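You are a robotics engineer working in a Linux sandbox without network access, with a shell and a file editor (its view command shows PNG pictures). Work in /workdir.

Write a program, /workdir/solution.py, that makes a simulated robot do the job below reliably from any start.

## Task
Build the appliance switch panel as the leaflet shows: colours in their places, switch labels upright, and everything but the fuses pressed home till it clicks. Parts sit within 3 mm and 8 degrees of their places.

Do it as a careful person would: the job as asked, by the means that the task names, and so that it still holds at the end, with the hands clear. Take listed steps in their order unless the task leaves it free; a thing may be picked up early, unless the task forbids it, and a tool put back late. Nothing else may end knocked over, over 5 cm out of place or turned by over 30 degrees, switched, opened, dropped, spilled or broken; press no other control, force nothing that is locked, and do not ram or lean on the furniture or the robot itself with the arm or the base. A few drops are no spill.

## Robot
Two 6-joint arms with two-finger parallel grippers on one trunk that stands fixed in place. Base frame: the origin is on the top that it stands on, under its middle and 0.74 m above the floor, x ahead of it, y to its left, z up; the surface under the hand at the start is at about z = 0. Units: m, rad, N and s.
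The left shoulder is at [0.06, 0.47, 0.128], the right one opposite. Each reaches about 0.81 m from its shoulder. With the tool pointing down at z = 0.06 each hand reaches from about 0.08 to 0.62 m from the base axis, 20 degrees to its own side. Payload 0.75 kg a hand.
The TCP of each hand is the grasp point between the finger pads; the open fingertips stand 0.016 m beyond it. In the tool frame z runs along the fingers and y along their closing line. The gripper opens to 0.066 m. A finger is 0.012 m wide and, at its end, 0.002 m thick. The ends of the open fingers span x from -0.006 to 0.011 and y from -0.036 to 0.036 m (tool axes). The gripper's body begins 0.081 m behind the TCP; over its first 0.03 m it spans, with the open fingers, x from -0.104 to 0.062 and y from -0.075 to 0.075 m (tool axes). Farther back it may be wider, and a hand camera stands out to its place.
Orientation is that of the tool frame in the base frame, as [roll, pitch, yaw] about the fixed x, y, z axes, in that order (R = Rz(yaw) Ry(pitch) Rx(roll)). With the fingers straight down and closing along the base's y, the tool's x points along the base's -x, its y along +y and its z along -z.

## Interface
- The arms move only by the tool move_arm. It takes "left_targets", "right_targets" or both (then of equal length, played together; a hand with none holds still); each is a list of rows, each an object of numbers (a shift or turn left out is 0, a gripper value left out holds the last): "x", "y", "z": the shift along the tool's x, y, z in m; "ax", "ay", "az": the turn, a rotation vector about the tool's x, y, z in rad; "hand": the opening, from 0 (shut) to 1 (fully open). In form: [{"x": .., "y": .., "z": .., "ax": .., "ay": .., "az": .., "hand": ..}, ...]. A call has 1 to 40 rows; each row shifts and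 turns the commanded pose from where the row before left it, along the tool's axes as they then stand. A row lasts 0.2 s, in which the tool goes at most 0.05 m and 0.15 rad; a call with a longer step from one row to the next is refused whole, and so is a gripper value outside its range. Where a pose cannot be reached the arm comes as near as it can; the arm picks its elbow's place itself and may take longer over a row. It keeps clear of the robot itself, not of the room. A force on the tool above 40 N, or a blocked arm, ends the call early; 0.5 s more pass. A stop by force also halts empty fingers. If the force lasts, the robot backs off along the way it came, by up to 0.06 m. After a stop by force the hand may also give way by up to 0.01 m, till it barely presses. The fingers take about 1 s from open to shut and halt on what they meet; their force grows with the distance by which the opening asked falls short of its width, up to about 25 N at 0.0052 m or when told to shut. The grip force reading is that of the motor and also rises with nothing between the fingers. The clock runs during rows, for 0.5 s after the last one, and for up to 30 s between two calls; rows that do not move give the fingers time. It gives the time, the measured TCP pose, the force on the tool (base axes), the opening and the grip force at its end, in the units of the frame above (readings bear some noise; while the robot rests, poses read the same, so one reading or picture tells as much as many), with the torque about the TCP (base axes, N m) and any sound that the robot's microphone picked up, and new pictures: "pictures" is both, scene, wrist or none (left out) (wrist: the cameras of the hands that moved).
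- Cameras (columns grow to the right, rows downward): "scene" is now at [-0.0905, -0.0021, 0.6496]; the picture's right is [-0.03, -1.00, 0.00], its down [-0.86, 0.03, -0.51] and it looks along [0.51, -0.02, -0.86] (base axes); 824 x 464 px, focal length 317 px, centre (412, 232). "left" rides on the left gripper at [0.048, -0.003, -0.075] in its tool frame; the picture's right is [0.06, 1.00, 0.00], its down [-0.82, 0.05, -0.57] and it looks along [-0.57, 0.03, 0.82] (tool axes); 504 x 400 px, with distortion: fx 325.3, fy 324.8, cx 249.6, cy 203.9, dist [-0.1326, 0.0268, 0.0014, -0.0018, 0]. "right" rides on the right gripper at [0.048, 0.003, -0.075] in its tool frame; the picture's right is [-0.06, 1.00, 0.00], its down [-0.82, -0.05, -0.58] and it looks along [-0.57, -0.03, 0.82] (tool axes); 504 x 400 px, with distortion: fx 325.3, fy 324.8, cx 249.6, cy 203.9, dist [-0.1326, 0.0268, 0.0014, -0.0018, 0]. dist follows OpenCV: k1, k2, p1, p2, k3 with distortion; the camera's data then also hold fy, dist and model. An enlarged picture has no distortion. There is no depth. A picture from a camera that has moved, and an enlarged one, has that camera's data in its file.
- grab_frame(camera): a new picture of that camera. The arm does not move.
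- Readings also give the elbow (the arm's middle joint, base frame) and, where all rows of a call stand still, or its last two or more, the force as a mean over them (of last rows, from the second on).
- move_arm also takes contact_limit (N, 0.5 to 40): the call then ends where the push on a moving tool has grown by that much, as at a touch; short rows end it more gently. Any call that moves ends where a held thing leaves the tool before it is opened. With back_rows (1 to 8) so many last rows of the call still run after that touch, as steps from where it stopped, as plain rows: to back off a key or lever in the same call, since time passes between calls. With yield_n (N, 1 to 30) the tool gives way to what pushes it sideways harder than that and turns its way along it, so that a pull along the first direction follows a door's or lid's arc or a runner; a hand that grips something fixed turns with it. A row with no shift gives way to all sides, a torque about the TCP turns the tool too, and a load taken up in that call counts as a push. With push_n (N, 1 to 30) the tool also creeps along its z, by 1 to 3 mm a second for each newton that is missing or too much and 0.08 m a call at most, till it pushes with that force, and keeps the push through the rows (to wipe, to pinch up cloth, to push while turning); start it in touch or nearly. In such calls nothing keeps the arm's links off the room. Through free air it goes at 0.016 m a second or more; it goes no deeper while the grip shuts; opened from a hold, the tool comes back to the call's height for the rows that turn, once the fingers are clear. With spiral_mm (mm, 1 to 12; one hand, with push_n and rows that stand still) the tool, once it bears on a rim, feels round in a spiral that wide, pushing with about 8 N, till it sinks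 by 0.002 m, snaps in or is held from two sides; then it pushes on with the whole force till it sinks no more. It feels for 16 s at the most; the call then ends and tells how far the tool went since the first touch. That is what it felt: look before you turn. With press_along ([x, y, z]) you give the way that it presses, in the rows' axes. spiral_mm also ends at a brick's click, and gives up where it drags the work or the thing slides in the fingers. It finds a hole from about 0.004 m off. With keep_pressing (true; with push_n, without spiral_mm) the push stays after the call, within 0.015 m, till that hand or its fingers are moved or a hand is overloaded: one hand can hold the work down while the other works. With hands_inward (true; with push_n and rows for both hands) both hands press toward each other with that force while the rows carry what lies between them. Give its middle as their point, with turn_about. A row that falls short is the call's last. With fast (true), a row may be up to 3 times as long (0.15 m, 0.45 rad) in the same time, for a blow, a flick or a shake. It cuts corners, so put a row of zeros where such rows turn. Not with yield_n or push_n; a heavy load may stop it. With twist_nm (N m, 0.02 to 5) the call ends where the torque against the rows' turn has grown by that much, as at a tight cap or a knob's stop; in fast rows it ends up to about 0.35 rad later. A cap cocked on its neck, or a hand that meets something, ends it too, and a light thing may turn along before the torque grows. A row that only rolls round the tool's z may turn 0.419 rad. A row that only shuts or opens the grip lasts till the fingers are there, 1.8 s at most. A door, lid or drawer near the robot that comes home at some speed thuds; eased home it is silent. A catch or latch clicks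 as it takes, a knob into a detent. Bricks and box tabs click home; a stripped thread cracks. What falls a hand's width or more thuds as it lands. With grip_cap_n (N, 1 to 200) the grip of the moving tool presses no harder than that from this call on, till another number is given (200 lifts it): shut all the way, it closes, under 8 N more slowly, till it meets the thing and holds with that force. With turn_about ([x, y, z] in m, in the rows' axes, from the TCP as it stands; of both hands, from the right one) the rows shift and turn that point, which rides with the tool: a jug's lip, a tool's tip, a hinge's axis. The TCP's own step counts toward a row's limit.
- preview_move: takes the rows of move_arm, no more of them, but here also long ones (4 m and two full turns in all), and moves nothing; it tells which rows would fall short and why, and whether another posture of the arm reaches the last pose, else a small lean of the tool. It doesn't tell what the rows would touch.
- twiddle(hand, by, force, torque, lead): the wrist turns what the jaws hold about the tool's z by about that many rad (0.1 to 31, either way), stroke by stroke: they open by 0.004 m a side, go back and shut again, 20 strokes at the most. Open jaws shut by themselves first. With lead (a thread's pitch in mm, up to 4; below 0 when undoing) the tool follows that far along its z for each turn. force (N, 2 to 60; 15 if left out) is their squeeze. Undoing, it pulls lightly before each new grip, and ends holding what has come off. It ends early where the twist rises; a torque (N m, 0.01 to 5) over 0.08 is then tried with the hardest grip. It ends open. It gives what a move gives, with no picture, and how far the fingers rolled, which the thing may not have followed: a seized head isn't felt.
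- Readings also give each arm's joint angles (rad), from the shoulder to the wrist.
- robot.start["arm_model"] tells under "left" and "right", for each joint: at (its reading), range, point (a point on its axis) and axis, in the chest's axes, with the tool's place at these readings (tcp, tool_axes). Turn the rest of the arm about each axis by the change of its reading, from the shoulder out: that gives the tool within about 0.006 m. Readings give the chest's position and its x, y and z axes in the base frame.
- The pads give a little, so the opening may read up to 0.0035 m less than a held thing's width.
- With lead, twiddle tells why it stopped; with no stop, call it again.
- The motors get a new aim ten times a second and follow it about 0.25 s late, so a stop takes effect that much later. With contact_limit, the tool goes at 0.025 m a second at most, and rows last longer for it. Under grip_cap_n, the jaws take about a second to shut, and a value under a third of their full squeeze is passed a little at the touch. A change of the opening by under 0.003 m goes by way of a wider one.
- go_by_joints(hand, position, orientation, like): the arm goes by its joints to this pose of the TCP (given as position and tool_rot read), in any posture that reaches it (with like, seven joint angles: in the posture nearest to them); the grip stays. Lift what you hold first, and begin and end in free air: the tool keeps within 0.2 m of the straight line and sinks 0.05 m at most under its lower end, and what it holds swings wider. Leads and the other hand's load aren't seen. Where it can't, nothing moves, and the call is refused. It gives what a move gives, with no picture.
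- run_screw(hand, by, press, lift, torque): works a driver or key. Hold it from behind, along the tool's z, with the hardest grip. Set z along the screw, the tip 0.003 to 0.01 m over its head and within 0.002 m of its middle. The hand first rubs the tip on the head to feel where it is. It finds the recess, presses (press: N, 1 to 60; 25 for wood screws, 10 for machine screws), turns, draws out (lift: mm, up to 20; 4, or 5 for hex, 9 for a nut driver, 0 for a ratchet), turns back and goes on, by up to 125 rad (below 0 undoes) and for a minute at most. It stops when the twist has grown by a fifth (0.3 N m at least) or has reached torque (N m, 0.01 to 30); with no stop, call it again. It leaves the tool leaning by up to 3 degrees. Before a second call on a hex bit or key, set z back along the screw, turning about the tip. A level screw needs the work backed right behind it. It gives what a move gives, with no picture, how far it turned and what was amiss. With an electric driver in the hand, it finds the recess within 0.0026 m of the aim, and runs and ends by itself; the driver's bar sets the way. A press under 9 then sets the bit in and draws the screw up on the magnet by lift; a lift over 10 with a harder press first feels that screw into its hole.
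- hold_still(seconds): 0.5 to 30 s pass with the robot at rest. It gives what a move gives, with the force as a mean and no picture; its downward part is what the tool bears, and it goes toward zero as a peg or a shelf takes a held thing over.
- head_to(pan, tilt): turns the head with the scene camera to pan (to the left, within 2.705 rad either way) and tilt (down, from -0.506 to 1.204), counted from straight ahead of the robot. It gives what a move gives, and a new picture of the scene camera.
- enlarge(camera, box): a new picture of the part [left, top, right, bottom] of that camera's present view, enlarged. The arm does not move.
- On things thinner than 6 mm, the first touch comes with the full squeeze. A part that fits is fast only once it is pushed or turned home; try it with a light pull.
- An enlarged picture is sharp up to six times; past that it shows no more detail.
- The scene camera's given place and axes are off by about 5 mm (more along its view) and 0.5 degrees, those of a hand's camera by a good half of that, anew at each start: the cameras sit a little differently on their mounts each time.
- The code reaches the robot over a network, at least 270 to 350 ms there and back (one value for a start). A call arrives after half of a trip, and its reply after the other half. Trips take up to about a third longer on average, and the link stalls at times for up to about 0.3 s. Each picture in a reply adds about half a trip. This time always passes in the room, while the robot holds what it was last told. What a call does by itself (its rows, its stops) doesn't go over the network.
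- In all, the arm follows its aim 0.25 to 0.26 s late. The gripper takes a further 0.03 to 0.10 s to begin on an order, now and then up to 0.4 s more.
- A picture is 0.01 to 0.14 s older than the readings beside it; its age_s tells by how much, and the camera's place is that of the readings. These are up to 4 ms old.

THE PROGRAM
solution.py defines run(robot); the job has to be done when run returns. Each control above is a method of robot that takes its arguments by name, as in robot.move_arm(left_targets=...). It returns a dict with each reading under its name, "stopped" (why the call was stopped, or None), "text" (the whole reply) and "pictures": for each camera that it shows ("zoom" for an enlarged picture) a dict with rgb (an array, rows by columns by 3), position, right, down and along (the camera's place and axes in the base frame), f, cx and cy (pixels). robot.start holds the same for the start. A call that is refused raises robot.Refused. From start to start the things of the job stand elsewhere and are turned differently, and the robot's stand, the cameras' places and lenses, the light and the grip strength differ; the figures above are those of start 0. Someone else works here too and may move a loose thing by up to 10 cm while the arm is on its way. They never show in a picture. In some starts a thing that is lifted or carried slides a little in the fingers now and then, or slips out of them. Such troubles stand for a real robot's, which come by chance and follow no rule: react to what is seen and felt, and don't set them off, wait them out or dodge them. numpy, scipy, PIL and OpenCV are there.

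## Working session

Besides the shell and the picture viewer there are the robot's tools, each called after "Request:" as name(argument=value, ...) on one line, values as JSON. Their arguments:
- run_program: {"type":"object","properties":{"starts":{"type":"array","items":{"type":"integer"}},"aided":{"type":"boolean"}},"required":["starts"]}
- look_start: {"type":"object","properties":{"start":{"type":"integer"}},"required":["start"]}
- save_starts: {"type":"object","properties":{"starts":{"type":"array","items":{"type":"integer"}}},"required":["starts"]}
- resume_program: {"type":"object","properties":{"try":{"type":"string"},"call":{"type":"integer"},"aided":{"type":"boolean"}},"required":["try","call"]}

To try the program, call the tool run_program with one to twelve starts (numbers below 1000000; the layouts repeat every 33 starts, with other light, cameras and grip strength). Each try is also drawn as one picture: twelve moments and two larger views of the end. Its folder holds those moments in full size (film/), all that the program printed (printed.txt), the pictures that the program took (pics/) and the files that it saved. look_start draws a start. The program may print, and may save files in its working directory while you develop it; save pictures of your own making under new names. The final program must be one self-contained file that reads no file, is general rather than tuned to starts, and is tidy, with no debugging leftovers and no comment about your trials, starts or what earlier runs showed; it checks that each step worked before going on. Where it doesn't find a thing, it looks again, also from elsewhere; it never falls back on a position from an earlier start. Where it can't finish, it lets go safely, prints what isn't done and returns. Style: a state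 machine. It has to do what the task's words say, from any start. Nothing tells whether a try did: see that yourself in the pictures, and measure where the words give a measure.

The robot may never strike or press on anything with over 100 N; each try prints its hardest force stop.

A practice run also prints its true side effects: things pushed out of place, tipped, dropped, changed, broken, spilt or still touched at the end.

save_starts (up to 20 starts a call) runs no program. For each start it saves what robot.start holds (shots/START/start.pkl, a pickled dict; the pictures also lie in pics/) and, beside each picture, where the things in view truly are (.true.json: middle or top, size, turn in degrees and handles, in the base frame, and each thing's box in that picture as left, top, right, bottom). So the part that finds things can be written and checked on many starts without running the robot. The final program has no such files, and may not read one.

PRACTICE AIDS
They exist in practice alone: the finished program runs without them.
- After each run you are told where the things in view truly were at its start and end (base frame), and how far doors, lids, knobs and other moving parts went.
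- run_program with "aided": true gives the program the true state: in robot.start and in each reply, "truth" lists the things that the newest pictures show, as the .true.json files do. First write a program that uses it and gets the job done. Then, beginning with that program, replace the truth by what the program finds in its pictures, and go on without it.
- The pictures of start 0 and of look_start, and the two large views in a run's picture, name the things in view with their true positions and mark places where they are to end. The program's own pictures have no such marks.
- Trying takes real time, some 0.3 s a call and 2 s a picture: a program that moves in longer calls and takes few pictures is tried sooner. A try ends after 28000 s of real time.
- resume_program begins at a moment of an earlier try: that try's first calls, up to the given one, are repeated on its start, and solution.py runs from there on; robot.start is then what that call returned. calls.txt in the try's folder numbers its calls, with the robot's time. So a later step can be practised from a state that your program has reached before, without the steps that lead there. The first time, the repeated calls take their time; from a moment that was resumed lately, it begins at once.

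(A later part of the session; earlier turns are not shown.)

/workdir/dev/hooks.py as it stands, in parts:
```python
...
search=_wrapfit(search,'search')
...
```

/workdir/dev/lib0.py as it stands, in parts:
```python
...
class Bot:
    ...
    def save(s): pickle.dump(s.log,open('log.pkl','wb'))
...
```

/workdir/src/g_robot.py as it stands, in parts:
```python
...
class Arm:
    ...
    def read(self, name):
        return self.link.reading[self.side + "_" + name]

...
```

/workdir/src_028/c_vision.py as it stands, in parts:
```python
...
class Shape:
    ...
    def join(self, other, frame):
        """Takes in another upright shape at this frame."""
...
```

```bash
cd /workdir; python3 - <<'E'
import re,glob,collections
# statistics of stalls in insertion: for each kind, the height at which the first rub was made and what followed
for run in ('031','017','019'):
  rows=collections.defaultdict(list)
  for f in sorted(glob.glob('runs/%s_start*/log.txt'%run)):
    L=open(f).read().split('\n'); cur=None; prev=None
    for i,l in enumerate(L):
        m=re.search(r'== \w+ (.*?) ->',l)
        if m: cur=m.group(1)
        m=re.search(r'creep \[(.*?)\] (rub [\d.]+)? > \[(.*?)\] rel \[(.*?)\] F \[(.*?)\]',l)
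        if m:
            rel=list(map(float,m.group(4).split())); F=list(map(float,m.group(5).split()))
            if m.group(2) and prev: rows[cur].append('%.0f/%.0fN/r%s>%.0f'%(prev[0][2],prev[1][2],m.group(2)[4:],rel[2]))
            prev=(rel,F)
  for k,v in rows.items():
    if k in('cap','fuse'): print(run,k,len(v),' '.join(v))
    else: print(run,k,len(v))
E
```

```text
031 fuse 26 20/3N/r1.0>16 27/6N/r1.0>22 26/9N/r1.0>20 26/4N/r1.0>20 25/2N/r1.0>17 31/2N/r1.0>27 27/-0N/r1.0>26 22/0N/r1.0>21 21/1N/r1.0>20 20/2N/r1.0>18 30/1N/r1.0>26 23/1N/r1.0>19 25/2N/r1.0>22 19/2N/r1.0>15 25/5N/r1.0>19 24/2N/r1.0>18 18/3N/r1.0>15 24/2N/r1.0>18 29/2N/r1.0>23 27/6N/r1.0>21 25/0N/r1.0>20 20/1N/r1.0>16 26/2N/r1.0>20 25/12N/r1.0>18 28/2N/r1.0>24 20/2N/r1.0>16
031 cap 27 11/2N/r1.0>6 19/1N/r1.0>15 15/2N/r1.0>12 10/1N/r1.0>7 6/2N/r1.0>4 27/2N/r1.0>20 20/2N/r1.0>17 17/2N/r1.0>15 15/2N/r1.0>12 6/2N/r1.0>4 3/1N/r1.0>1 13/2N/r1.0>9 4/2N/r1.0>0 18/2N/r1.0>10 20/2N/r1.0>13 8/2N/r1.0>4 19/2N/r1.0>14 10/3N/r1.0>7 7/0N/r1.0>3 22/2N/r1.0>17 11/4N/r1.0>11 11/9N/r1.5>5 20/2N/r1.0>14 13/1N/r1.0>8 4/2N/r1.0>-0 18/2N/r1.0>14 14/2N/r1.0>9
031 fuse yoke 3
031 fuse cover 5
017 cap 2 9/3N/r1.0>3 3/3N/r1.0>1
017 fuse yoke 2
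017 fuse cover 2
017 fuse 6 26/6N/r1.0>21 28/2N/r1.0>24 25/8N/r1.0>17 30/1N/r1.0>24 20/3N/r1.0>13 21/2N/r1.0>16
017 barrel 3
017 switch yoke 2
017 switch 7
019 cap 6 17/2N/r1.0>10 10/5N/r1.0>4 14/3N/r1.0>8 8/2N/r1.0>4 10/6N/r1.0>3 13/2N/r1.0>7
019 fuse 13 25/7N/r1.0>18 25/6N/r1.0>17 26/10N/r1.0>18 25/10N/r1.0>18 26/6N/r1.0>20 27/5N/r1.0>21 19/4N/r1.0>11 27/14N/r1.0>27 27/14N/r1.5>28 28/12N/r2.0>27 27/14N/r2.5>27 27/16N/r3.0>27 25/3N/r1.0>20
019 fuse yoke 4
019 fuse cover 1
```

```bash
cd /workdir; cat dev/ed.py; grep -n "def cap_shape" -A12 src/d_parts.py; grep -n "def barrel_shape" -A12 src/d_parts.py; sed -n 326,331p runs/031_start42/log.txt | cut -c1-130; grep -n "^\[59[6-9]\]" runs/031_start40/log.txt | cut -c1-130; grep -n "fuse cover" runs/031_start38/log.txt | cut -c1-170 | head -30
```

```text
def sub(path,old,new,count=1):
    s=open(path).read(); assert old in s,(path,old[:60]); open(path,'w').write(s.replace(old,new,count))
def between(path,a,b,new):
    s=open(path).read(); i=s.index(a); j=s.index(b,i); open(path,'w').write(s[:i]+new+s[j:])
C,D,K,F,G,S,P,J,H=['/workdir/'+p for p in ('src/c_vision.py','src/d_parts.py','src/e_kinds.py','src/f_finder.py','src/g_robot.py','src/h_station.py','src/i_plan.py','src/j_job.py','dev/hooks.py')]
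87:def cap_shape():
88-    shape = Shape(1.0)
89-    shape.tier(22, 0, 20, 0.0, 1.0)
90-    return shape
91-
92-
93-def fuse_rack_shape():
94-    shape = Shape(2.0)
95-    shape.tier((28, 168), 0, 19)
96-    for y in (-63, -21, 21, 63):
97-        shape.ring((0, y, 19), 10.7, bright=1)
98-    return shape
99-
53:def barrel_shape():
54-    shape = Shape(1.0)
55-    shape.tier(18, 0, 22, 1.3, None)
56-    shape.tier(26, 22, 24, 0.4, 0.4)
57-    shape.tier(21, 24, 36, None, 0.8)
58-    shape.tier(16, 36, 41, None, 0.75)
59-    shape.ring((0, 0, 40.2), 10.8, ((-0.7, 0.7), (-0.7, 0.7)), bright=1)
60-    shape.ring((0, 0, 41), 12.4, ((0, 1), (-0.7, 0.7)))
61-    return shape
62-
63-
64-def switch_shape():
65-    """The white bar on the rocker lies toward +x."""
[397]   creep [-0.3  0.7 -2. ]  > [-0.3  0.2 -4.7] rel [-0.  -0.5  6.7 -0.1] F [1. 2. 2.]
[398]   creep [ 0.   0.5 -2. ]  > [-0.  -0.2 -3. ] rel [-0.  -0.6  3.7 -0.1] F [2. 2. 2.]
[399]   creep [ 0.   0.6 -2. ]  > [ 0.2  0.9 -3. ] rel [ 0.2  0.3  0.7 -0.1] F [1. 1. 2.]
[400]   rel 0.76 0.77 | 0.76 [ 0.3  0.4  0.5 -0.  -0.1 -0.1] F [1. 2. 4.]
[400] insert > release  
[401]    !! heard: snap
388:[596]   creep [-0.2 -0.  -2. ]  > [-0.1 -0.3 -1.1] rel [ 0.1 -0.3  4.5 -0.3] F [0. 1. 2.]
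389:[597]   creep [-0.1  0.3 -2. ]  > [ 0.1  0.5 -0.6] rel [ 0.2  0.2  3.9 -0.3] F [-0.  2.  2.]
390:[598]   creep [-0.2 -0.2 -2.8] rub 1.0 > [ 0.3  0.4 -3.7] rel [ 0.5  0.6  0.2 -0.6] F [1. 4. 6.]
391:[599]   rel 0.77 0.80 | 0.80 [ 0.6  0.7 -0.   0.3  0.5 -0.5] F [1. 3. 7.]
392:[599] insert > release  
2:[36] survey > search 14 parts, missing [('fuse cover', 'white')], clutter [[684.0, -626.0], [276.0, 132.0], [183.0, -528.0], [658.0, 260.0], [396.0, 257.0], [193.0, 266
5:[38] search > plan 14 parts, missing [('fuse cover', 'white')], clutter [[684.0, -626.0], [276.0, 132.0], [183.0, -528.0], [658.0, 260.0], [396.0, 257.0], [193.0, 266.0
35:[79] survey > plan 13 parts, missing [('fuse cover', 'white')], clutter [[683.0, -627.0], [277.0, 132.0], [183.0, -527.0], [659.0, 259.0], [397.0, 258.0], [194.0, 267.
60:[119] survey > plan 12 parts, missing [('fuse cover', 'white')], clutter [[683.0, -627.0], [277.0, 132.0], [183.0, -527.0], [659.0, 260.0], [397.0, 258.0], [194.0, 267
84:[152] survey > plan 11 parts, missing [('fuse cover', 'white')], clutter [[683.0, -626.0], [276.0, 132.0], [183.0, -527.0], [657.0, 260.0], [396.0, 258.0], [193.0, 267
112:[193] survey > plan 10 parts, missing [('fuse cover', 'white')], clutter [[683.0, -627.0], [276.0, 132.0], [183.0, -527.0], [658.0, 260.0], [396.0, 258.0], [193.0, 26
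125:[215] survey > search 10 parts, missing [('fuse cover', 'white')], clutter [[683.0, -627.0], [276.0, 132.0], [183.0, -527.0], [658.0, 260.0], [193.0, 267.0], [396.0, 
128:[217] search > plan 10 parts, missing [('fuse cover', 'white')], clutter [[683.0, -627.0], [276.0, 132.0], [183.0, -527.0], [658.0, 260.0], [193.0, 267.0], [396.0, 25
153:[258] survey > plan 9 parts, missing [('fuse cover', 'white')], clutter [[678.0, -623.0], [276.0, 132.0], [183.0, -527.0], [658.0, 260.0], [193.0, 267.0], [396.0, 258
157:[261]   fit fuse cover white 0.79 [11.8  1.9  1.  -0.  -0.2  3.4]
159:[261] plan > approach == white fuse cover -> white fuse cover | right tilt -5 yaw -87>89 open 66 cost 0.5 at [ 190. -566.    1.] elb 2.67 1.26 
161:[263]   fit fuse cover white 0.83 [-3.9  1.9 -0.1  0.1 -0.2 -0.4]
164:[264]   fit fuse cover white 0.79 [-0.3  0.5 -0.1 -0.  -0.2  0.1]
169:[273] plan > approach == white fuse cover -> white fuse cover | right tilt 10 yaw 93>89 open 66 cost 0.7 at [ 190. -566.    1.] elb 2.65 1.50 
172:[274] plan > approach == white fuse cover -> white fuse cover | right tilt 30 yaw 93>89 open 66 cost 1.7 at [ 190. -566.    1.] elb 2.49 1.77 
174:[277]   fit fuse cover white 0.97 [-4.1  2.5 -0.   0.2 -0.  -0.2]
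176:[278]   fit fuse cover white 0.95 [-0.   0.1  0.   0.  -0.  -0.1]
195:[303] plan > approach == white fuse cover -> white fuse cover | right tilt -25 yaw -87>-91 open 66 cost 2.2 at [ 173. -562.    1.] elb 2.56 1.73 
197:[305]   fit fuse cover white 0.91 [-5.1  1.7 -0.2 -0.3 -0.1  4.4]
199:[306]   fit fuse cover white 0.72 [-0.5  0.6 -0.   0.1 -0.3  0.1]
209:[322] plan > approach == white fuse cover -> white fuse cover | right tilt -25 yaw -87>-91 open 66 cost 2.2 at [ 173. -562.    1.] elb 2.56 1.73 
211:[324]   fit fuse cover white 0.65 [-4.1 11.   0.2 -0.3 -0.1  8.4]
213:[324] plan > approach == white fuse cover -> white fuse cover | right tilt -30 yaw -79>-91 open 60 cost 5.0 at [ 169. -551.    1.] elb 2.53 1.79 
216:[326]   fit fuse cover white 0.61 [ 0.4 -0.   0.2 -0.  -0.   0.1]
220:[335] survey > search 9 parts, missing [('fuse cover', 'white')], clutter [[683.0, -627.0], [276.0, 132.0], [658.0, 260.0], [396.0, 258.0], [193.0, 267.0], [471.0, 25
223:[337] search > plan 9 parts, missing [('fuse cover', 'white')], clutter [[683.0, -627.0], [276.0, 132.0], [658.0, 260.0], [396.0, 258.0], [193.0, 267.0], [471.0, 25.0
227:[340]   fit fuse cover white 0.80 [  4.3 -10.9   0.6   0.   -0.2  12.3]
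229:[340] plan > approach == white fuse cover -> white fuse cover | right tilt -15 yaw -78>-91 open 66 cost 1.1 at [ 179. -583.    1.] elb 2.56 1.60 
231:[342]   fit fuse cover white 0.85 [-4.2  2.5  0.3 -0.  -0.3 -0.7]
233:[343]   fit fuse cover white 0.72 [-0.3  0.3 -0.1  0.  -0.2 -0. ]
```

```bash
cd /workdir; sed -n 157,262p runs/031_start38/log.txt | cut -c1-210 | sed -e 's/  */ /g'
```

```text
[261] fit fuse cover white 0.79 [11.8 1.9 1. -0. -0.2 3.4]
[261] search > plan 10 parts, missing [], clutter [[678.0, -623.0], [276.0, 132.0], [183.0, -527.0], [658.0, 260.0], [193.0, 267.0], [396.0, 258.0], [472.0, 25.0]] 
[261] plan > approach == white fuse cover -> white fuse cover | right tilt -5 yaw -87>89 open 66 cost 0.5 at [ 190. -566. 1.] elb 2.67 1.26 
[263] fit switch cover white 0.43 [-3.9 2. -0. 0.1 -0.2 -0.4]
[263] fit fuse cover white 0.83 [-3.9 1.9 -0.1 0.1 -0.2 -0.4]
[264] !! right hand out of reach, approached as far as the arm can: row 3 (row 3: the arm would meet the robot's body; short by 0.007 m and 0.017 rad)
[264] fit switch cover white 0.41 [-0.3 0.6 -0. -0.1 -0.1 0.1]
[264] fit fuse cover white 0.79 [-0.3 0.5 -0.1 -0. -0.2 0.1]
[264] approach > withdraw 
[265] withdraw > audit 
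[265] audit > survey 
[273] survey > plan 10 parts, missing [], clutter [[678.0, -623.0], [276.0, 132.0], [658.0, 260.0], [396.0, 258.0], [193.0, 267.0], [472.0, 25.0]] 
[273] plan > approach == white fuse cover -> white fuse cover | right tilt 10 yaw 93>89 open 66 cost 0.7 at [ 190. -566. 1.] elb 2.65 1.50 
[274] !! right hand would fall short: row 19 (row 19: the arm would meet the robot's body; short by 0.015 m and 0.0 rad; no clear posture reaches the last pose from here; it does with the tool turned by [-0.
[274] approach > plan 
[274] plan > approach == white fuse cover -> white fuse cover | right tilt 30 yaw 93>89 open 66 cost 1.7 at [ 190. -566. 1.] elb 2.49 1.77 
[277] fit switch cover white 0.49 [-4.1 2.8 0. 0.2 0. -0.2]
[277] fit fuse cover white 0.97 [-4.1 2.5 -0. 0.2 -0. -0.2]
[278] fit switch cover white 0.48 [-0. -0.2 0.1 0.1 -0. -0.1]
[278] fit fuse cover white 0.95 [-0. 0.1 0. 0. -0. -0.1]
[278] approach > grasp 
[282] held True 0.86 0.87 [ 0.2 -0.1 -0.1 0.2 2.9 0. ]
[282] grasp > bring opening 51.9 held [ 0.9 -0.1 0.2 0.2 3. 0. ] 
[284] held True 0.09 0.11 0.96 [ 2.9 -0.7 -2.1 1.6 25.2 -1. ]
[284] rel 0.09 0.11 0.96 | 0.00 [ -2. -2.8 41.5 -25.2 -1.5 -0. ] F [ 1. -0. 4.]
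[284] bring > align 
[284] align > put_aside 
[284] put_aside > set_down 
[288] creep [-0. -0. -2.5] > [-4.9 0.4 -5.2] F [ 2. -1. 4.]
[289] creep [-0. -0. -2.5] > [-5.7 0.2 -4.5] F [-0. -1. 5.]
[290] creep [-0. -0. -2.5] > [-3.6 0.7 -3.3] F [ 3. -1. 10.]
[291] creep [-0. -0. -2.5] > [-1.5 0.4 -1.2] F [ 6. -2. 22.]
[292] creep [-0. -0. -2.5] > [-0.1 0.1 -0.1] F [ 5. -4. 28.]
[292] set_down > withdraw 
[293] !! stopped in row 1 (right hand): the force on the tool passed its limit at 44 N (the readings are from after the stop); the commanded pose is now the measured one
[294] withdraw > audit 
[294] audit > survey 
[303] survey > plan 10 parts, missing [], clutter [[683.0, -627.0], [276.0, 132.0], [658.0, 260.0], [396.0, 258.0], [193.0, 267.0], [471.0, 25.0]] 
[303] plan > approach == white fuse cover -> white fuse cover | right tilt -25 yaw -87>-91 open 66 cost 2.2 at [ 173. -562. 1.] elb 2.56 1.73 
[305] fit switch cover white 0.14 [-2.1 1.6 -0.7 -0.1 0.1 1.5]
[305] fit fuse cover white 0.91 [-5.1 1.7 -0.2 -0.3 -0.1 4.4]
[306] fit switch cover white 0.37 [-0.6 0.8 0.2 0. -0.3 0.1]
[306] fit fuse cover white 0.72 [-0.5 0.6 -0. 0.1 -0.3 0.1]
[306] approach > grasp 
[310] held True 0.62 0.87 [-0.6 0.1 -0.4 -0.5 -4. -0.2]
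[310] grasp > bring opening 51.5 held [-1.5 0.1 0. -0.5 -4. -0.2] 
[311] !! stopped in row 6 (right hand): the held thing left the tool; the commanded pose is now the measured one
[312] held False [0. 0. 0. 0. 0. 0.]
[312] bring > withdraw 
[314] withdraw > audit 
[314] audit > survey 
[322] survey > plan 10 parts, missing [], clutter [[678.0, -623.0], [276.0, 132.0], [658.0, 260.0], [193.0, 267.0], [396.0, 258.0], [471.0, 25.0]] 
[322] plan > approach == white fuse cover -> white fuse cover | right tilt -25 yaw -87>-91 open 66 cost 2.2 at [ 173. -562. 1.] elb 2.56 1.73 
[324] fit switch cover white 0.07 [ 3.7 11.4 -1. 0.1 -0. -0.8]
[324] fit fuse cover white 0.65 [-4.1 11. 0.2 -0.3 -0.1 8.4]
[324] approach > plan 
[324] plan > approach == white fuse cover -> white fuse cover | right tilt -30 yaw -79>-91 open 60 cost 5.0 at [ 169. -551. 1.] elb 2.53 1.79 
[326] !! right hand out of reach, approached as far as the arm can: row 14 (row 14: the arm would meet the robot's body; short by 0.02 m and 0.0 rad)
[326] fit switch cover white 0.32 [ 0.5 -0.7 0.4 -0. -0. 0.1]
[326] fit fuse cover white 0.61 [ 0.4 -0. 0.2 -0. -0. 0.1]
[326] approach > withdraw 
[327] withdraw > audit 
[327] audit > survey 
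[335] survey > search 9 parts, missing [('fuse cover', 'white')], clutter [[683.0, -627.0], [276.0, 132.0], [658.0, 260.0], [396.0, 258.0], [193.0, 267.0], [471.0, 25.0], [186.0, -527.0]] (5s)
[337] fit cap black 0.92 [ 0. 2.2 -0.2 0. -0. 0.1]
[337] fit fuse red 0.82 [ 1.1 1. -0.1 0. -0. 0. ]
[337] search > plan 9 parts, missing [('fuse cover', 'white')], clutter [[683.0, -627.0], [276.0, 132.0], [658.0, 260.0], [396.0, 258.0], [193.0, 267.0], [471.0, 25.0], [186.0, -527.0]] 
[337] plan > search 
[339] fit cap black 0.92 [-0.2 -0. -0.2 0. -0. -0. ]
[339] fit fuse red 0.82 [-0.2 -0. -0.1 0. -0. 0. ]
[340] fit fuse cover white 0.80 [ 4.3 -10.9 0.6 0. -0.2 12.3]
[340] search > plan 10 parts, missing [], clutter [[683.0, -627.0], [276.0, 132.0], [658.0, 260.0], [396.0, 258.0], [193.0, 267.0], [471.0, 25.0], [186.0, -527.0]] 
[340] plan > approach == white fuse cover -> white fuse cover | right tilt -15 yaw -78>-91 open 66 cost 1.1 at [ 179. -583. 1.] elb 2.56 1.60 
[342] fit switch cover white 0.43 [-4.2 2.6 0.4 -0. -0.2 -0.7]
[342] fit fuse cover white 0.85 [-4.2 2.5 0.3 -0. -0.3 -0.7]
[343] fit switch cover white 0.36 [-0.4 0.6 0.1 -0.1 -0.3 -0. ]
[343] fit fuse cover white 0.72 [-0.3 0.3 -0.1 0. -0.2 -0. ]
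[343] approach > grasp 
[347] held True 0.86 0.87 [-0.5 0. 0.2 -0.3 -3. -0.1]
[347] grasp > bring opening 51.3 held [ 0.2 0. 0.5 -0.3 -3.1 -0.1] 
[349] rel 0.13 0.17 0.23 | 0.44 [ 4.9 14.7 84.4 5.4 -3.9 -0.2] F [ 5. 9. 30.]
[350] !! stopped in row 7 (right hand): the force on the tool passed its limit at 44 N (the readings are from after the stop); the commanded pose is now the measured one
[350] rel 0.17 0.26 0.28 | 0.89 [ 3.9 -5.5 74.5 0.5 -0.2 -0.7] F [1. 2. 4.]
[350] bring > put_aside 
[350] put_aside > set_down 
[352] !! stopped in row 30 (right hand): the force on the tool passed its limit at 46 N (the readings are from after the stop); the commanded pose is now the measured one
[353] !! stopped in row 4 (right hand): the force on the tool passed its limit at 44 N (the readings are from after the stop); the commanded pose is now the measured one
[354] !! stopped in row 3 (right hand): the force on the tool passed its limit at 41 N (the readings are from after the stop); the commanded pose is now the measured one
[354] creep [-0. -0. -6.] > [ 0.6 -0.8 -0.1] F [-1. -2. 2.]
[354] set_down > withdraw 
[356] withdraw > audit 
[356] audit > survey 
[364] survey > search 9 parts, missing [('fuse', 'brown')], clutter [[683.0, -625.0], [276.0, 132.0], [658.0, 260.0], [193.0, 267.0], [396.0, 258.0], [471.0, 25.0]] 
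[365] fit fuse black 0.02 [-17.8 -5.4 -0. -0. -0.1 0. ]
[365] fit fuse black 0.02 [-17.8 -5.4 -0. -0. -0.1 0. ]
[366] fit cap black 0.92 [-0.4 2.3 -0.2 0. -0. -0.2]
[366] fit fuse red 0.83 [ 0.8 0.9 -0.1 0. -0. 0. ]
[366] search > plan 9 parts, missing [('fuse', 'brown')], clutter [[683.0, -625.0], [276.0, 132.0], [658.0, 260.0], [193.0, 267.0], [396.0, 258.0], [471.0, 25.0]] 
[366] plan > search 
[367] fit fuse black 0.03 [-18.1 -5.6 0. -0. -0.1 -0. ]
[367] fit fuse black 0.03 [-18.1 -5.6 0. -0. -0.1 -0. ]
[368] fit cap black 0.92 [ 0.2 0.2 -0.2 0. -0. 0.2]
[368] fit fuse red 0.79 [ 0.4 0.2 -0.1 0. -0. 0. ]
[371] fit cap black 0.89 [-1.2 1.5 -0.1 0. 0. 0.3]
[371] fit fuse black 0.55 [-0.8 -1.3 -0. 0. 0. -0.1]
[371] fit fuse cover white 0.28 [ 1.3 -7.6 -0.8 0.1 0. -0. ]
```

```bash
cd /workdir; cat dev/sf.py; ls runs/031_start38 | grep -E "p02[6-9]|p03[0-4]" | tr '\n' ' '; ls runs/031_start38/film runs/031_start38/*.png
```

```text
exec(open('/workdir/dev/vt.py').read())
# sf.py RUN mode(p=pics,f=fits,c=cropped fits) scale n...
run,mode,k=sys.argv[1],sys.argv[2],float(sys.argv[3]); ns=[int(a) for a in sys.argv[4:]]
showpics(run,ns,k) if mode=='p' else showfits(loadfits(run),ns,k,mode=='c')
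p0260_right.jpg p0261_right.jpg p0263_right.jpg p0264_right.jpg p0273_bench.jpg p0277_right.jpg p0278_right.jpg p0282_right.jpg p0284_right.jpg p0286_right.jpg p0287_right.jpg p0303_bench.jpg p0305_right.jpg p0306_right.jpg p0310_right.jpg p0312_right.jpg p0322_bench.jpg p0324_right.jpg p0326_right.jpg p0335_bench.jpg p0336_right.jpg p0337_right.jpg p0338_right.jpg p0339_right.jpg p0340_right.jpg p0342_right.jpg p0343_right.jpg p0347_right.jpg p0349_right.jpg runs/031_start38/film.png

runs/031_start38/film:
00_0s.png
01_37s.png
02_87s.png
03_168s.png
04_242s.png
05_346s.png
06_430s.png
07_616s.png
08_857s.png
09_1074s.png
10_1263s.png
11_1407s.png
```

```bash
cd /workdir; python3 dev/sf.py 031_start38 p 0.75 277 282 284 286 287 306 310 312 343 347 349 350; python3 -c "
from PIL import Image
im=Image.open('runs/031_start38/p0273_bench.jpg'); print(im.size); im.resize((im.width*2//3,im.height*2//3)).save('dev/m2.png')"
```

```text
(2456, 928)
```

View /workdir/dev/m.png

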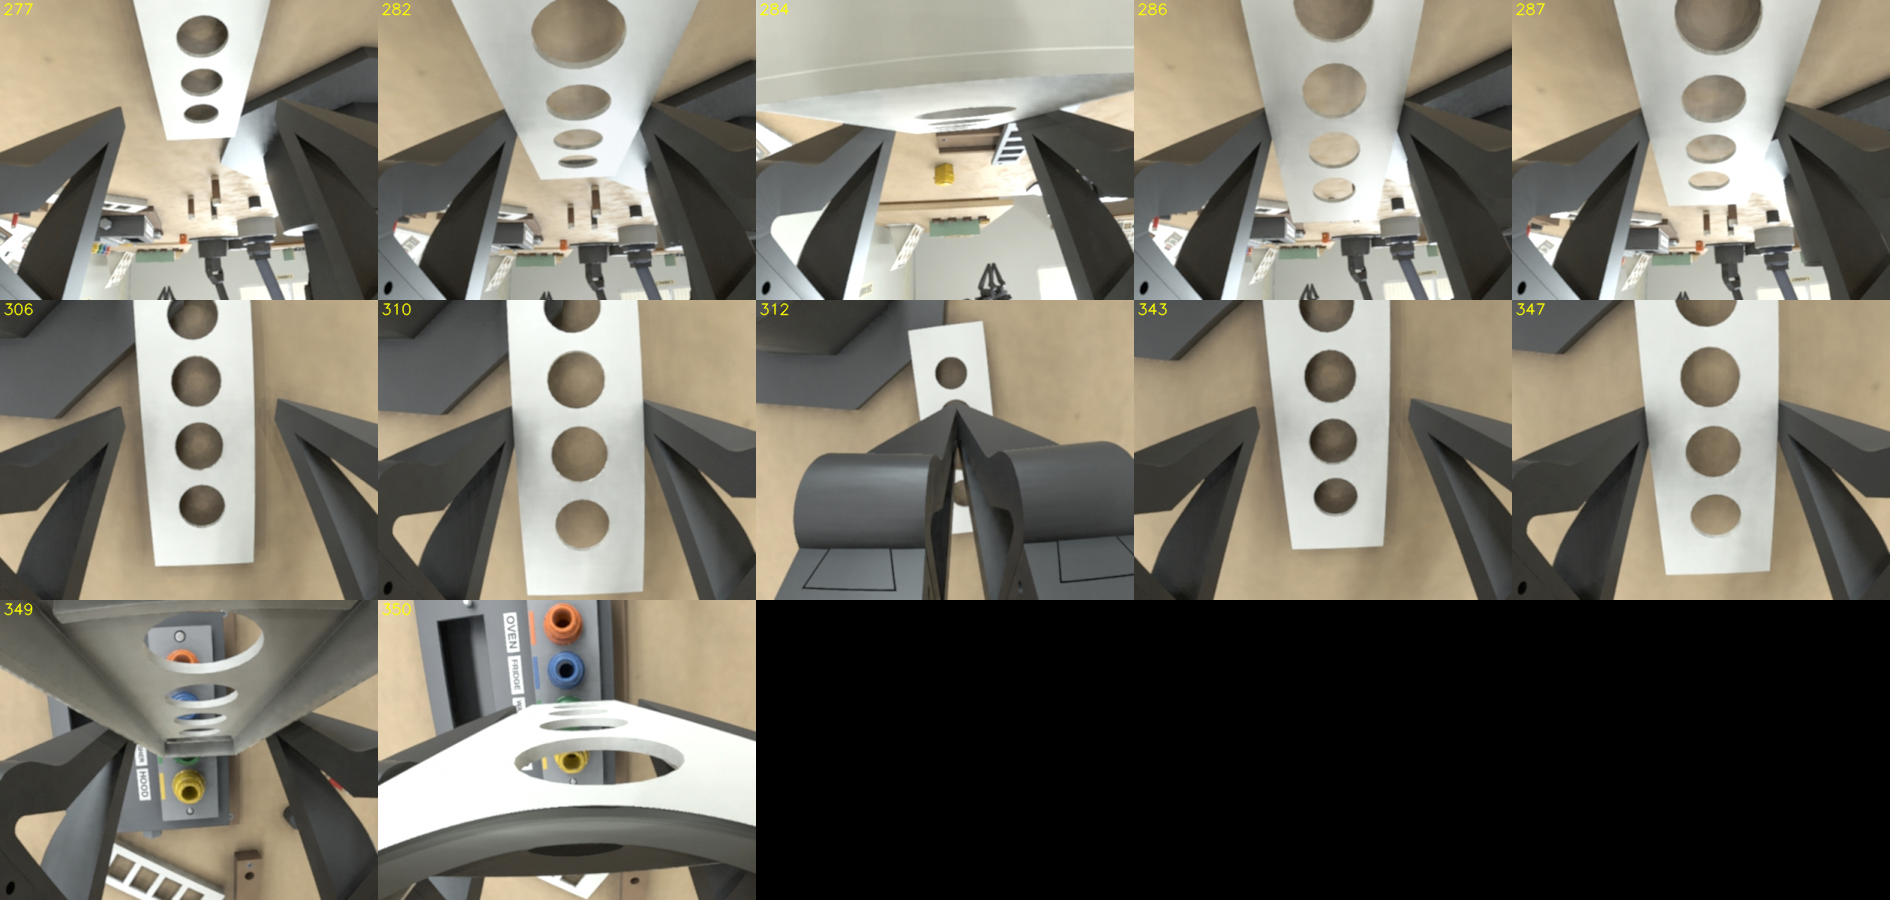

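View /workdir/dev/m2.png

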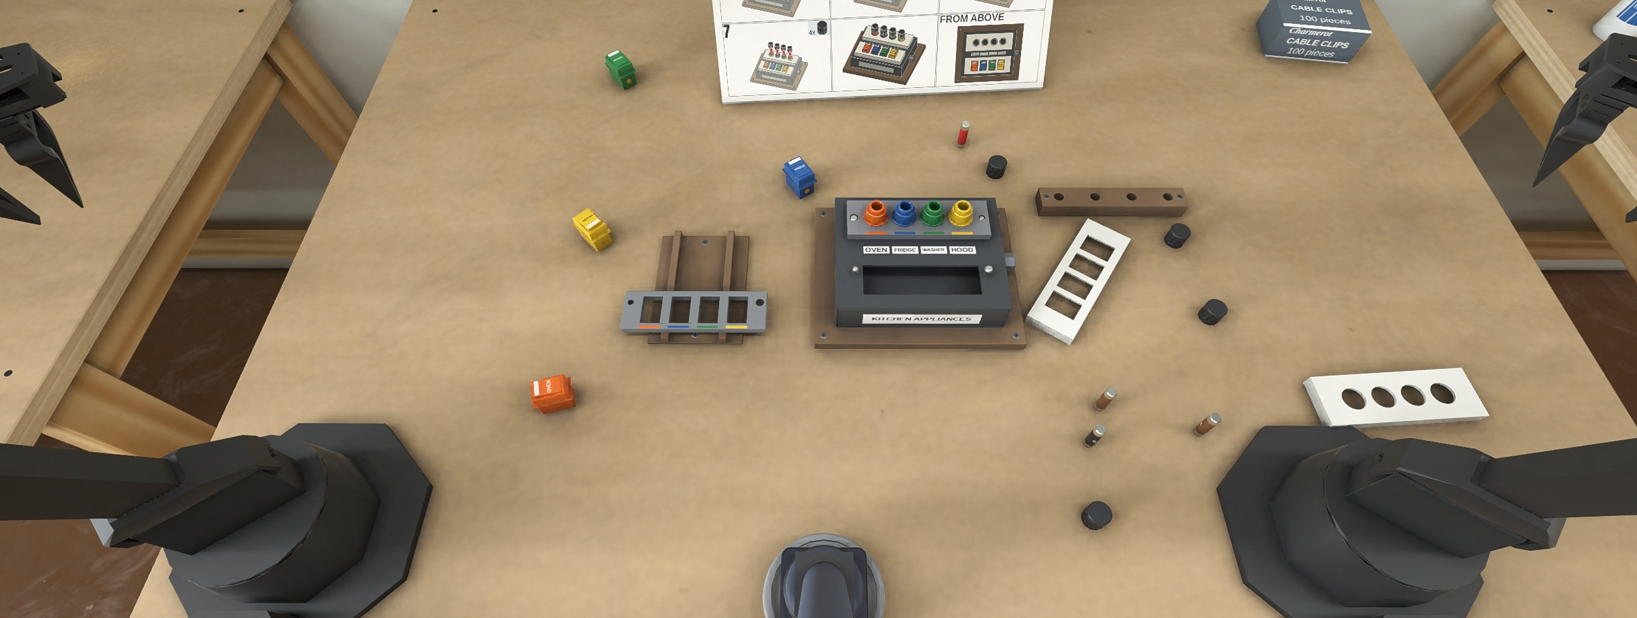

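```bash
cd /workdir; grep -n -A14 "== white fuse cover" runs/017_start5/log.txt | cut -c1-170 | sed -e 's/  */ /g' | head -40; grep -h "held True\|held False" runs/01[79]_start*/log.txt runs/031_start*/log.txt | awk '{gsub(/[][]/," "); n=NF; p=$(n-1); if (p>5||p<-5||$3=="False") print}' | head -30; head -30 dev/vt.py
```

```text
310:[439] plan > approach == white fuse cover -> white fuse cover | right tilt -5 yaw -86>89 open 66 cost 0.5 at [ 188. -569. -0.] elb 2.67 1.26 
311-[441] fit fuse cover white 0.92 [-1.2 4. 1.1 -0.2 -0.3 -0.3]
312-[442] !! right hand out of reach, approached as far as the arm can: row 3 (row 3: the arm would meet the robot's body; short by 0.007 m and 0.0 rad)
313-[442] fit fuse cover white 0.86 [-0.5 0.2 -0.2 -0.1 -0.2 -0. ]
314-[442] approach > withdraw 
315-[443] withdraw > audit 
316-[443] audit > survey 
317-[451] survey > plan 9 parts, missing [], clutter [[682.0, -622.0]] 
318:[451] plan > approach == white fuse cover -> white fuse cover | right tilt 15 yaw 94>89 open 66 cost 0.8 at [ 188. -569. -0.] elb 2.61 1.57 
319-[453] fit fuse cover white 0.97 [-1.2 3.8 1.2 0.1 -0.2 -0.3]
320-[454] fit fuse cover white 0.94 [-0.1 -0.1 0.2 0.1 -0.1 0. ]
321-[454] approach > grasp 
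322-[455] !! right hand out of reach, approached as far as the arm can: row 3 (row 3: the arm would meet the robot's body; short by 0.005 m and 0.0 rad)
323-[455] grasp > withdraw opening 65.7 
324-[456] withdraw > audit 
325-[456] audit > survey 
326-[464] survey > plan 9 parts, missing [], clutter [[683.0, -622.0]] 
327:[464] plan > approach == white fuse cover -> white fuse cover | right tilt -25 yaw -86>-91 open 66 cost 1.9 at [ 188. -569. -0.] elb 2.51 1.73 
328-[466] fit fuse cover white 0.94 [-1.2 4.2 0.9 -0.2 -0.1 -0.5]
329-[467] fit fuse cover white 0.73 [-0. 0.1 0.6 0. -0.3 -0.1]
330-[467] approach > grasp 
331-[471] held True 0.86 0.86 [ 0. -0. -0. -0.4 -2. 0. ]
332-[471] grasp > bring opening 51.7 held [-0.9 -0. 0.4 -0.4 -2. 0. ] 
333-[473] held True 0.18 0.26 0.90 [ -3.5 0.1 -1.8 -0.8 -24.3 0.4]
334-[473] rel 0.18 0.26 0.90 | 0.74 [ 0. -4.1 40.8 -24.1 -0.1 -0.6] F [1. 1. 2.]
335-[473] bring > align 
336-[474] rel 0.86 0.88 | 0.78 [ 0.2 -0.9 24.6 -0.1 -0.4 0.4] F [0. 1. 2.]
337-[474] align > insert 
338-[475] creep [-0.2 0.9 -4. ] > [ 0.1 0.7 -4. ] rel [ 0.3 -0. 20.5 -0.1] F [1. 1. 2.]
339-[476] creep [-0.3 0. -4. ] > [-0.7 -0.2 -3.5] rel [-0.4 -0.3 17. -0.1] F [ 2. -0. 2.]
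340-[477] creep [ 0.4 0.3 -4. ] > [ 0.1 -0.2 -4.6] rel [-0.3 -0.5 12.5 -0.2] F [-0. 1. 1.]
341-[478] creep [ 0.3 0.5 -4. ] > [ 0.1 0.1 -4. ] rel [-0.2 -0.4 8.5 -0.1] F [1. 0. 1.]
 401    held True 0.15 0.23 0.87   -4.9   0.   -2.8  -0.2 -30.5  -0.7 
 469    held True 0.68 0.75 0.81   -1.9  -0.5  -5.2  -0.4 -31.2  -0.3 
 473    held True 0.18 0.26 0.90   -3.5   0.1  -1.8  -0.8 -24.3   0.4 
 380    held True 0.20 0.26 0.76   -5.9  -0.2  -0.8   0.7 -31.8  -0.8 
 75    held False   0. 0. 0. 0. 0. 0. 
 649    held True 0.64 0.73 0.78   -1.1   0.5   1.3  -0.2 -10.1  -0.2 
 267    held True 0.70 0.72 0.85  -2.8 -0.4 -1.1  0.5 -5.9 -0.1 
 284    held True 0.09 0.11 0.96   2.9 -0.7 -2.1  1.6 25.2 -1.  
 312    held False   0. 0. 0. 0. 0. 0. 
 235    held True 0.08 0.17 0.91   -5.3   0.1  -2.7  -0.6 -32.6  -0.4 
import json,glob,pickle,sys
from PIL import Image
for f in sorted(glob.glob('/workdir/src/*.py')): exec(open(f).read())
def loadpic(run,n):
    d=glob.glob(f'/workdir/runs/{run}*')[0]
    f=glob.glob(f'{d}/pics/{n:03d}_*.png')[0]
    p=json.load(open(f[:-4]+'.json')); p['rgb']=np.array(Image.open(f).convert('RGB')); return p
def camframe(p):
    R=np.column_stack([p['right'],p['down'],p['along']]); u,_,vt=np.linalg.svd(R); return pose(p['position'],u@vt)
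def loadview(run,n):
    p=loadpic(run,n); return View(p,camframe(p))
def overlay(view,items,k=2,crop=False,text=''):
    im=cv2.resize(view.rgb,None,fx=k,fy=k,interpolation=cv2.INTER_CUBIC)
    im=(255*(im/255.)**0.75).astype(np.uint8); allp=[]
    for it in items:
        shape,frame=it[:2]; bl=it[2] if len(it)>2 else ()
        t=Trace(view,shape,frame,bl)
        if not len(t.rows): continue
        off,cl=t.measure(1.5); allp.append(t.pixels)
        for p,o,c in zip(t.pixels,off,cl):
            q=(p+.5)*k-.5
            cv2.circle(im,tuple(np.round(q*16).astype(int)),12,(0,255,255) if c>.4 and abs(o)<1 else (255,0,255),-1,cv2.LINE_AA,4)
    if crop and allp:
        P=np.vstack(allp)*k; a=np.maximum(P.min(0)-25,0).astype(int); b=(P.max(0)+25).astype(int); im=im[a[1]:b[1],a[0]:b[0]].copy()
    cv2.putText(im,text,(3,14),0,.45,(255,255,0),1,cv2.LINE_AA)
    return im
def sheet(ims,out='/workdir/dev/m.png',W=1800):
    x=y=h=0; pos=[]
    for im in ims:
        if x+im.shape[1]>W: x=0;y+=h;h=0
```

```bash
cd /workdir; cat src/b_kin.py; sed -n 100,158p src/d_parts.py; cat src/f_finder.py
```

```text
# ---------------------------------------------------------------- arm geometry

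UPPER, CRANK, FORE, HAND = 0.300, 0.060, 0.300, 0.200
DOWN = np.diag([-1.0, 1.0, -1.0])


def tool_rot(yaw, tilt=0.0):
    """Fingers down with the camera looking toward yaw; tilt swings the fingertips that way."""
    return turn(EZ * yaw) @ turn(-EY * tilt) @ DOWN


def links(shoulder, joints):
    """The tool's frame, and a point and the axis of each of the six joints."""
    frame, points, axes = pose(shoulder), [], []
    steps = ((0, 0, 0), (0, 0, 0), (CRANK, 0, UPPER), (0, 0, FORE), (0, 0, 0), (0, 0, 0))
    for step, axis, angle in zip(steps, (EZ, EY, EY, EZ, EY, EZ), joints):
        frame = frame @ pose(step, turn(axis * angle))
        points.append(frame[:3, 3])
        axes.append(frame[:3, :3] @ axis)
    return frame @ pose(EZ * HAND), np.array(points), np.array(axes)


def jacobian(shoulder, joints, point=None):
    tool, points, axes = links(shoulder, joints)
    point = tool[:3, 3] if point is None else point
    return np.vstack([np.cross(axes, point - points).T, axes.T])


def solve_joints(shoulder, tool, roll=0.0, stretch=False):
    """The elbow-up joints for a tool frame, the last one nearest to roll. Out of reach: None, or stretched to it."""
    wrist = tool[:3, 3] - HAND * tool[:3, 2] - shoulder
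    upper, span = math.hypot(UPPER, CRANK), norm(wrist)
    if not stretch and not 0.02 < span < upper + FORE:
        return None
    span = min(max(span, 0.02), upper + FORE - 1e-6)
    waist = math.atan2(wrist[1], wrist[0])
    slope = math.atan2(math.hypot(*wrist[:2]), wrist[2])
    lift = slope - math.acos((upper ** 2 + span ** 2 - FORE ** 2) / (2 * upper * span)) - math.atan2(CRANK, UPPER)
    fore = slope + math.acos((FORE ** 2 + span ** 2 - upper ** 2) / (2 * FORE * span))
    rest = (turn(EZ * waist) @ turn(EY * fore)).T @ tool[:3, :3]
    last = math.atan2(rest[2, 1], -rest[2, 0])
    return np.array([waist, lift, fore - lift, math.atan2(rest[1, 2], rest[0, 2]),
                     math.acos(np.clip(rest[2, 2], -1, 1)), roll + wrap(last - roll)])



def yoke_rack_shape():
    shape = Shape(2.0)
    shape.box((150, 104), 0, 5)
    for y in (-30, 30):
        shape.box((150, 12), 0, RACK_TOP - 0.5, at=(0, y))
    return shape


def leaflet_shape():
    """The origin is the middle of the leaflet's lower edge; it leans toward +x."""
    shape, slope = Shape(8.0), turn(-EY * 58 * DEG)
    shape.rect(slope @ EX * 153, (306, 425), bright=-1, rot=slope)
    shape.solid([(x, y, z) for x, z in ((0, 0), (162.2, 259.5), (170, 259.5), (170, 0)) for y in (-212.5, 212.5)])
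    return shape


def block_shape(size, low, high):
    shape = Shape(1e3)
    shape.tier(size, low, high, None, None)
    return shape


def finger_shape(opening):
    """The outline of the fingertips in the tool's frame; opening in m."""
    shape = Shape(0.8)
    for sign in (1, -1):
        front, back, outer, flank, heel = (np.array([x, sign * (opening / MM / 2 + y), z]) for x, y, z in (
            (8.67, -0.13, 16), (-1.22, -0.2, 16), (8.67, 1.5, 16), (13.09, 12.05, -7), (-12.83, 3.03, -16.2)))
        shape.line(front, back, EX, EX, bright=EZ, count=12)
        shape.line(front, outer, EX, EX, bright=EZ, count=3)
        shape.line(outer, flank, EX, EX, bright=EZ, count=24)
        shape.line(back, heel, EX, EX, bright=-EX, count=24)
    return shape


def jaw_shape(opening):
    """What the fingers and their carriages hide, in the tool's frame; opening in m."""
    shape, half = Shape(1.0), opening / MM / 2
    sections = (((8.7, -1.2), (-0.1, 1.5), 16), ((23.3, -28.6), (7.4, 36.4), -60))
    for sign in (1, -1):
        shape.solid([(x, sign * (half + y), z) for xs, ys, z in sections for x in xs for y in ys])
        shape.box((44, 80), -70, -37, at=(-1, sign * (half + 45)))
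    return shape


def hand_points(opening):
    """Points on the outside of the hand in the tool's frame: those of the fingers, then those of the body."""
    fingers = []
    for z in (16, 10, 3, -5, -14, -24, -36, -50, -64):
        back, front = np.interp(-z, (-16, 16, 50), (-4, -14, -26)), np.interp(-z, (-16, 16, 50), (10, 16, 24))
        outer = np.interp(-z, (-16, 7, 30), (2, 12.5, 20))
        fingers += [(x, sign * (opening / MM / 2 + y), z) for sign in (1, -1) for y in (0, outer)
                    for x in np.linspace(back, front, 4)]
    body = list(product((-25, 25), np.linspace(-75, 75, 7), (-81, -111)))
    body += product((38, 62), (-12, 12), (-66, -88))
    body += product((-104, -80, -55), (-24, 24), (-100, -150))
    body += product((-32, 32), (-36, 36), (-135, -170, -200, -235))
    return np.array(fingers) * MM, np.array(body) * MM
# ---------------------------------------------------------------- finding loose parts in a picture

TINTS = {"table": (0, 0), "plain": (-0.19, 0.28), "blue": (-0.61, 0.73), "green": (-0.85, -0.27),
         "yellow": (0.0, -1.0), "orange": (0.58, -0.58), "red": (0.9, 0.07), "brown": (0.19, -0.1)}
TINT = {name: index for index, name in enumerate(TINTS)}
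BENCH = np.array([(-0.03, -0.70), (0.76, 0.58)])
GOOD = 0.6


def on_bench(points):
    return ((points[..., :2] > BENCH[0]) & (points[..., :2] < BENCH[1])).all(-1)


def rest_poses(kind, fallen):
    """The ways in which a part may lie with its middle over the origin."""
    if fallen:
        return []
    return [np.eye(4)] + ([pose(EZ * RACK_TOP * MM)] if kind in YOKES else [])


class Finder:
    """Finds parts in one view by their colour against the table's, and by their edges."""

    def __init__(self, view, fixtures, hiding=()):
        self.view, self.blockers = view, [(shape, frame, 1 * MM) for shape, frame in hiding]
        width, height = view.size
        grid = np.mgrid[0:height + 8:8, 0:width + 8:8][::-1].transpose(1, 2, 0)
        bench = on_bench(view.on_level(grid.reshape(-1, 2), 0.0)).reshape(grid.shape[:2])
        self.hidden = view.outline(hiding, 2)
        self.free = bench.repeat(8, 0).repeat(8, 1)[:height, :width] & ~view.outline(fixtures, 3) & ~grown(self.hidden, 1)
        logs = np.log(view.soft + 6)
        sample = logs[::3, ::3][self.free[::3, ::3]] if self.free[::3, ::3].sum() > 300 else logs.reshape(-1, 3)
        self.light = logs[..., 1] - np.median(sample[:, 1])
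        self.chroma = logs[..., ::2] - logs[..., 1:2] - np.median(sample[:, ::2] - sample[:, 1:2], axis=0)
        self.tint = np.argmin([((self.chroma - np.float32(tint)) ** 2).sum(2) for tint in TINTS.values()], axis=0)
        self.tint[(self.tint == TINT["table"]) & (self.light < -1.1)] = TINT["plain"]
        self.tint[(self.tint == TINT["brown"]) & (self.light > -0.15)] = TINT["table"]

    def visible(self, part):
        """The share of a part that this view should show."""
        points = carry(part.frame, part.kind.corners)
        pixels = self.view.project(points)
        inside = self.view.inside(pixels) & ((points - self.view.eye) @ self.view.frame[:3, 2] > 0.02)
        u, v = pixels[inside].astype(int).T
        return (~self.hidden[v, u]).sum() / len(points)

    def fuse_colour(self, frame):
        axis = carry(frame, np.outer(np.linspace(10, 27, 18) * MM, EZ))
        sight = unit(self.view.eye - axis[0])
        facing = unit(sight - frame[:3, 2] * (sight @ frame[:3, 2]))
        side = np.cross(frame[:3, 2], facing)
        pixels = self.view.project(np.vstack([axis + (4.5 * facing + k * side) * MM for k in (-2, 0, 2)]))
        u, v = np.round(pixels[self.view.inside(pixels)]).astype(int).T
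        u, v = u[~self.hidden[v, u]], v[~self.hidden[v, u]]
        if len(u) < 9 or norm(pixels[17] - pixels[0]) < 7:
            return None
        darker = self.light[v, u] <= np.percentile(self.light[v, u], 60)
        red = np.median(self.chroma[v, u, 0][darker])
        return "red" if red > 0.45 else "brown" if red > 0.12 else "black" if red < 0.07 else None

    def judge(self, kind, colour, fit, view, window):
        """A part for this fit, scored by its edges and by how well its colour fills its outline."""
        inside = view.outline([(kind.shape, fit.frame)])
        seen = ~self.hidden[window]
        core, halo = grown(inside, -1) & seen, grown(inside, 4) & ~grown(inside, 2) & seen & self.free[window]
        if core.sum() < 12 or fit.count < 12:
            return Part(kind, colour, fit.frame)
        match, light = self.tint[window] == TINT.get(colour, TINT["plain"]), self.light[window]
        if kind is FUSE:
            match = (self.tint[window] == TINT["plain"]) & (light > -0.5)
        elif kind is CAP:
            match = match & (light < -0.2)
        elif kind.long:
            match = match & ((light > 0.15) == (kind in COVERS))
        wanted = 0.15 if kind is FUSE else 0.45 if kind.long else 0.7
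        fill, spill = min(match[core].mean() / wanted, 1), match[halo].sum() / (halo.sum() + 10)
        colour = self.fuse_colour(fit.frame) if kind is FUSE else colour
        return Part(kind, colour, fit.frame, fit.share * fill * (1 - 0.7 * spill))

    def fit(self, kind, colour, starts, reach, lift=1 * MM, tip=0.3 * DEG):
        """The best part near these frames; reach, lift and tip tell how far off they may be."""
        middle = carry(starts[0], kind.centre)
        scale = self.view.scale(middle)
        view, window = self.view.crop(self.view.project(middle)[0], (norm(kind.size) * 0.7 + reach) * scale + 12)
        tried = sorted(((*slide(view, kind.shape, start, self.blockers, max(reach * scale, 4)), start)
                        for start in starts), key=lambda t: -t[0])
        parts = []
        for _, slid, start in tried[:3]:
            middle = carry(start, kind.centre)
            frame = shifted(start, view.on_level(view.project(carry(slid, kind.centre)), middle[2])[0] - middle)
            fit = refine([view], kind.shape, frame, belief((0.02, 0.02, lift), (tip, tip, 10 * DEG)), None, self.blockers)
            parts.append(self.judge(kind, colour, fit, view, window))
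        return max(parts, key=lambda part: part.score)

    def claim(self, part):
        self.free &= ~self.view.outline([(part.kind.shape, part.frame)], 3)

    def blobs(self):
        """Patches that aren't table and aren't accounted for, the largest first: area, tint and pixels."""
        found = []
        for name in list(TINTS)[1:]:
            mask = grown(grown((self.tint == TINT[name]) & self.free, -1), 1)
            count, labels, stats, middles = cv2.connectedComponentsWithStats(mask.astype(np.uint8))
            for k in range(1, count):
                left, top, width, height, size = stats[k]
                area = size / self.view.scale(self.view.on_level(middles[k], 0.02)[0]) ** 2 / MM ** 2
                if area > 25:
                    rows, columns = np.nonzero(labels[top:top + height, left:left + width] == k)
                    found.append((area, name, np.column_stack([columns + left, rows + top])))
        return sorted(found, key=lambda blob: -blob[0])

    def clutter(self):
        """Blocks that stand for the larger blobs which no part explains."""
        blocks = []
        for area, tint, pixels in self.blobs():
            if area > 250 and tint != "brown":
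                height = min(1.1 * math.sqrt(area), 70)
                middle, size, yaw = cv2.minAreaRect(np.float32(self.view.on_level(pixels, height / 2 * MM)[:, :2] / MM))
                if min(size) > 9:
                    blocks.append((block_shape(size, 0, height), flat_pose(*np.array(middle) * MM, 0, yaw * DEG)))
        return blocks

    def explain(self, area, tint, pixels, wanted, fallen):
        """The best of the wanted parts for a blob."""
        if tint in CIRCUITS:
            options = [(SWITCH, tint), (BARREL, tint)] if area > 150 else []
        else:
            options = [(FUSE, None)] if area < 1200 else []
            options += [(CAP, "black")] if 100 < area < 3000 and tint == "plain" else []
            options += [(kind, "grey" if kind in YOKES else "white") for kind in YOKES + COVERS
                        if 1500 < area < 25000 and tint == "plain"]
        parts = []
        for kind, colour in options:
            if not any(count > 0 and k in kind.alike() and colour in (c, None) for (k, c), count in wanted.items()):
                continue
            for rest in rest_poses(kind, fallen):
                spots = self.view.on_level(pixels, carry(rest, kind.centre)[2])
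                x, y, _ = spots.mean(0)
                reach = np.ptp(spots, axis=0).max() * 0.25 + (16 if kind is FUSE else 6) * MM
                yaws = kind.turns(5 * DEG if kind.long else 15 * DEG) if lean(rest) < 0.1 else np.arange(24) * 15 * DEG
                parts.append(self.fit(kind, colour, [flat_pose(x, y, 0, yaw) @ rest for yaw in yaws], reach))
        return max(parts, key=lambda part: part.score, default=None)

    def find(self, known, wanted):
        """The known parts that are still there or out of view, and those of the wanted that are new."""
        parts = []
        for part in known:
            visible = self.visible(part)
            seen = self.fit(part.kind, part.colour, [part.frame], 8 * MM) if visible > 0.3 else None
            if seen and seen.score > GOOD - 0.1 and visible > 0.7:
                part.frame, part.colour = seen.frame, part.colour or seen.colour
            elif visible > 0.7:
                continue
            parts.append(part)
            self.claim(part)
        wanted = wanted - Counter((part.kind, part.colour) for part in parts)
        for fallen in (False, False, True):
            for area, tint, pixels in self.blobs():
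                if self.free[pixels[:, 1], pixels[:, 0]].mean() > 0.9:
                    part = self.explain(area, tint, pixels, wanted, fallen)
                    if part and part.score > GOOD and all(norm(part.middle() - p.middle()) > 9 * MM for p in parts):
                        parts.append(part)
                        wanted[part.kind, part.colour] -= 1
                        self.claim(part)
        return parts
```

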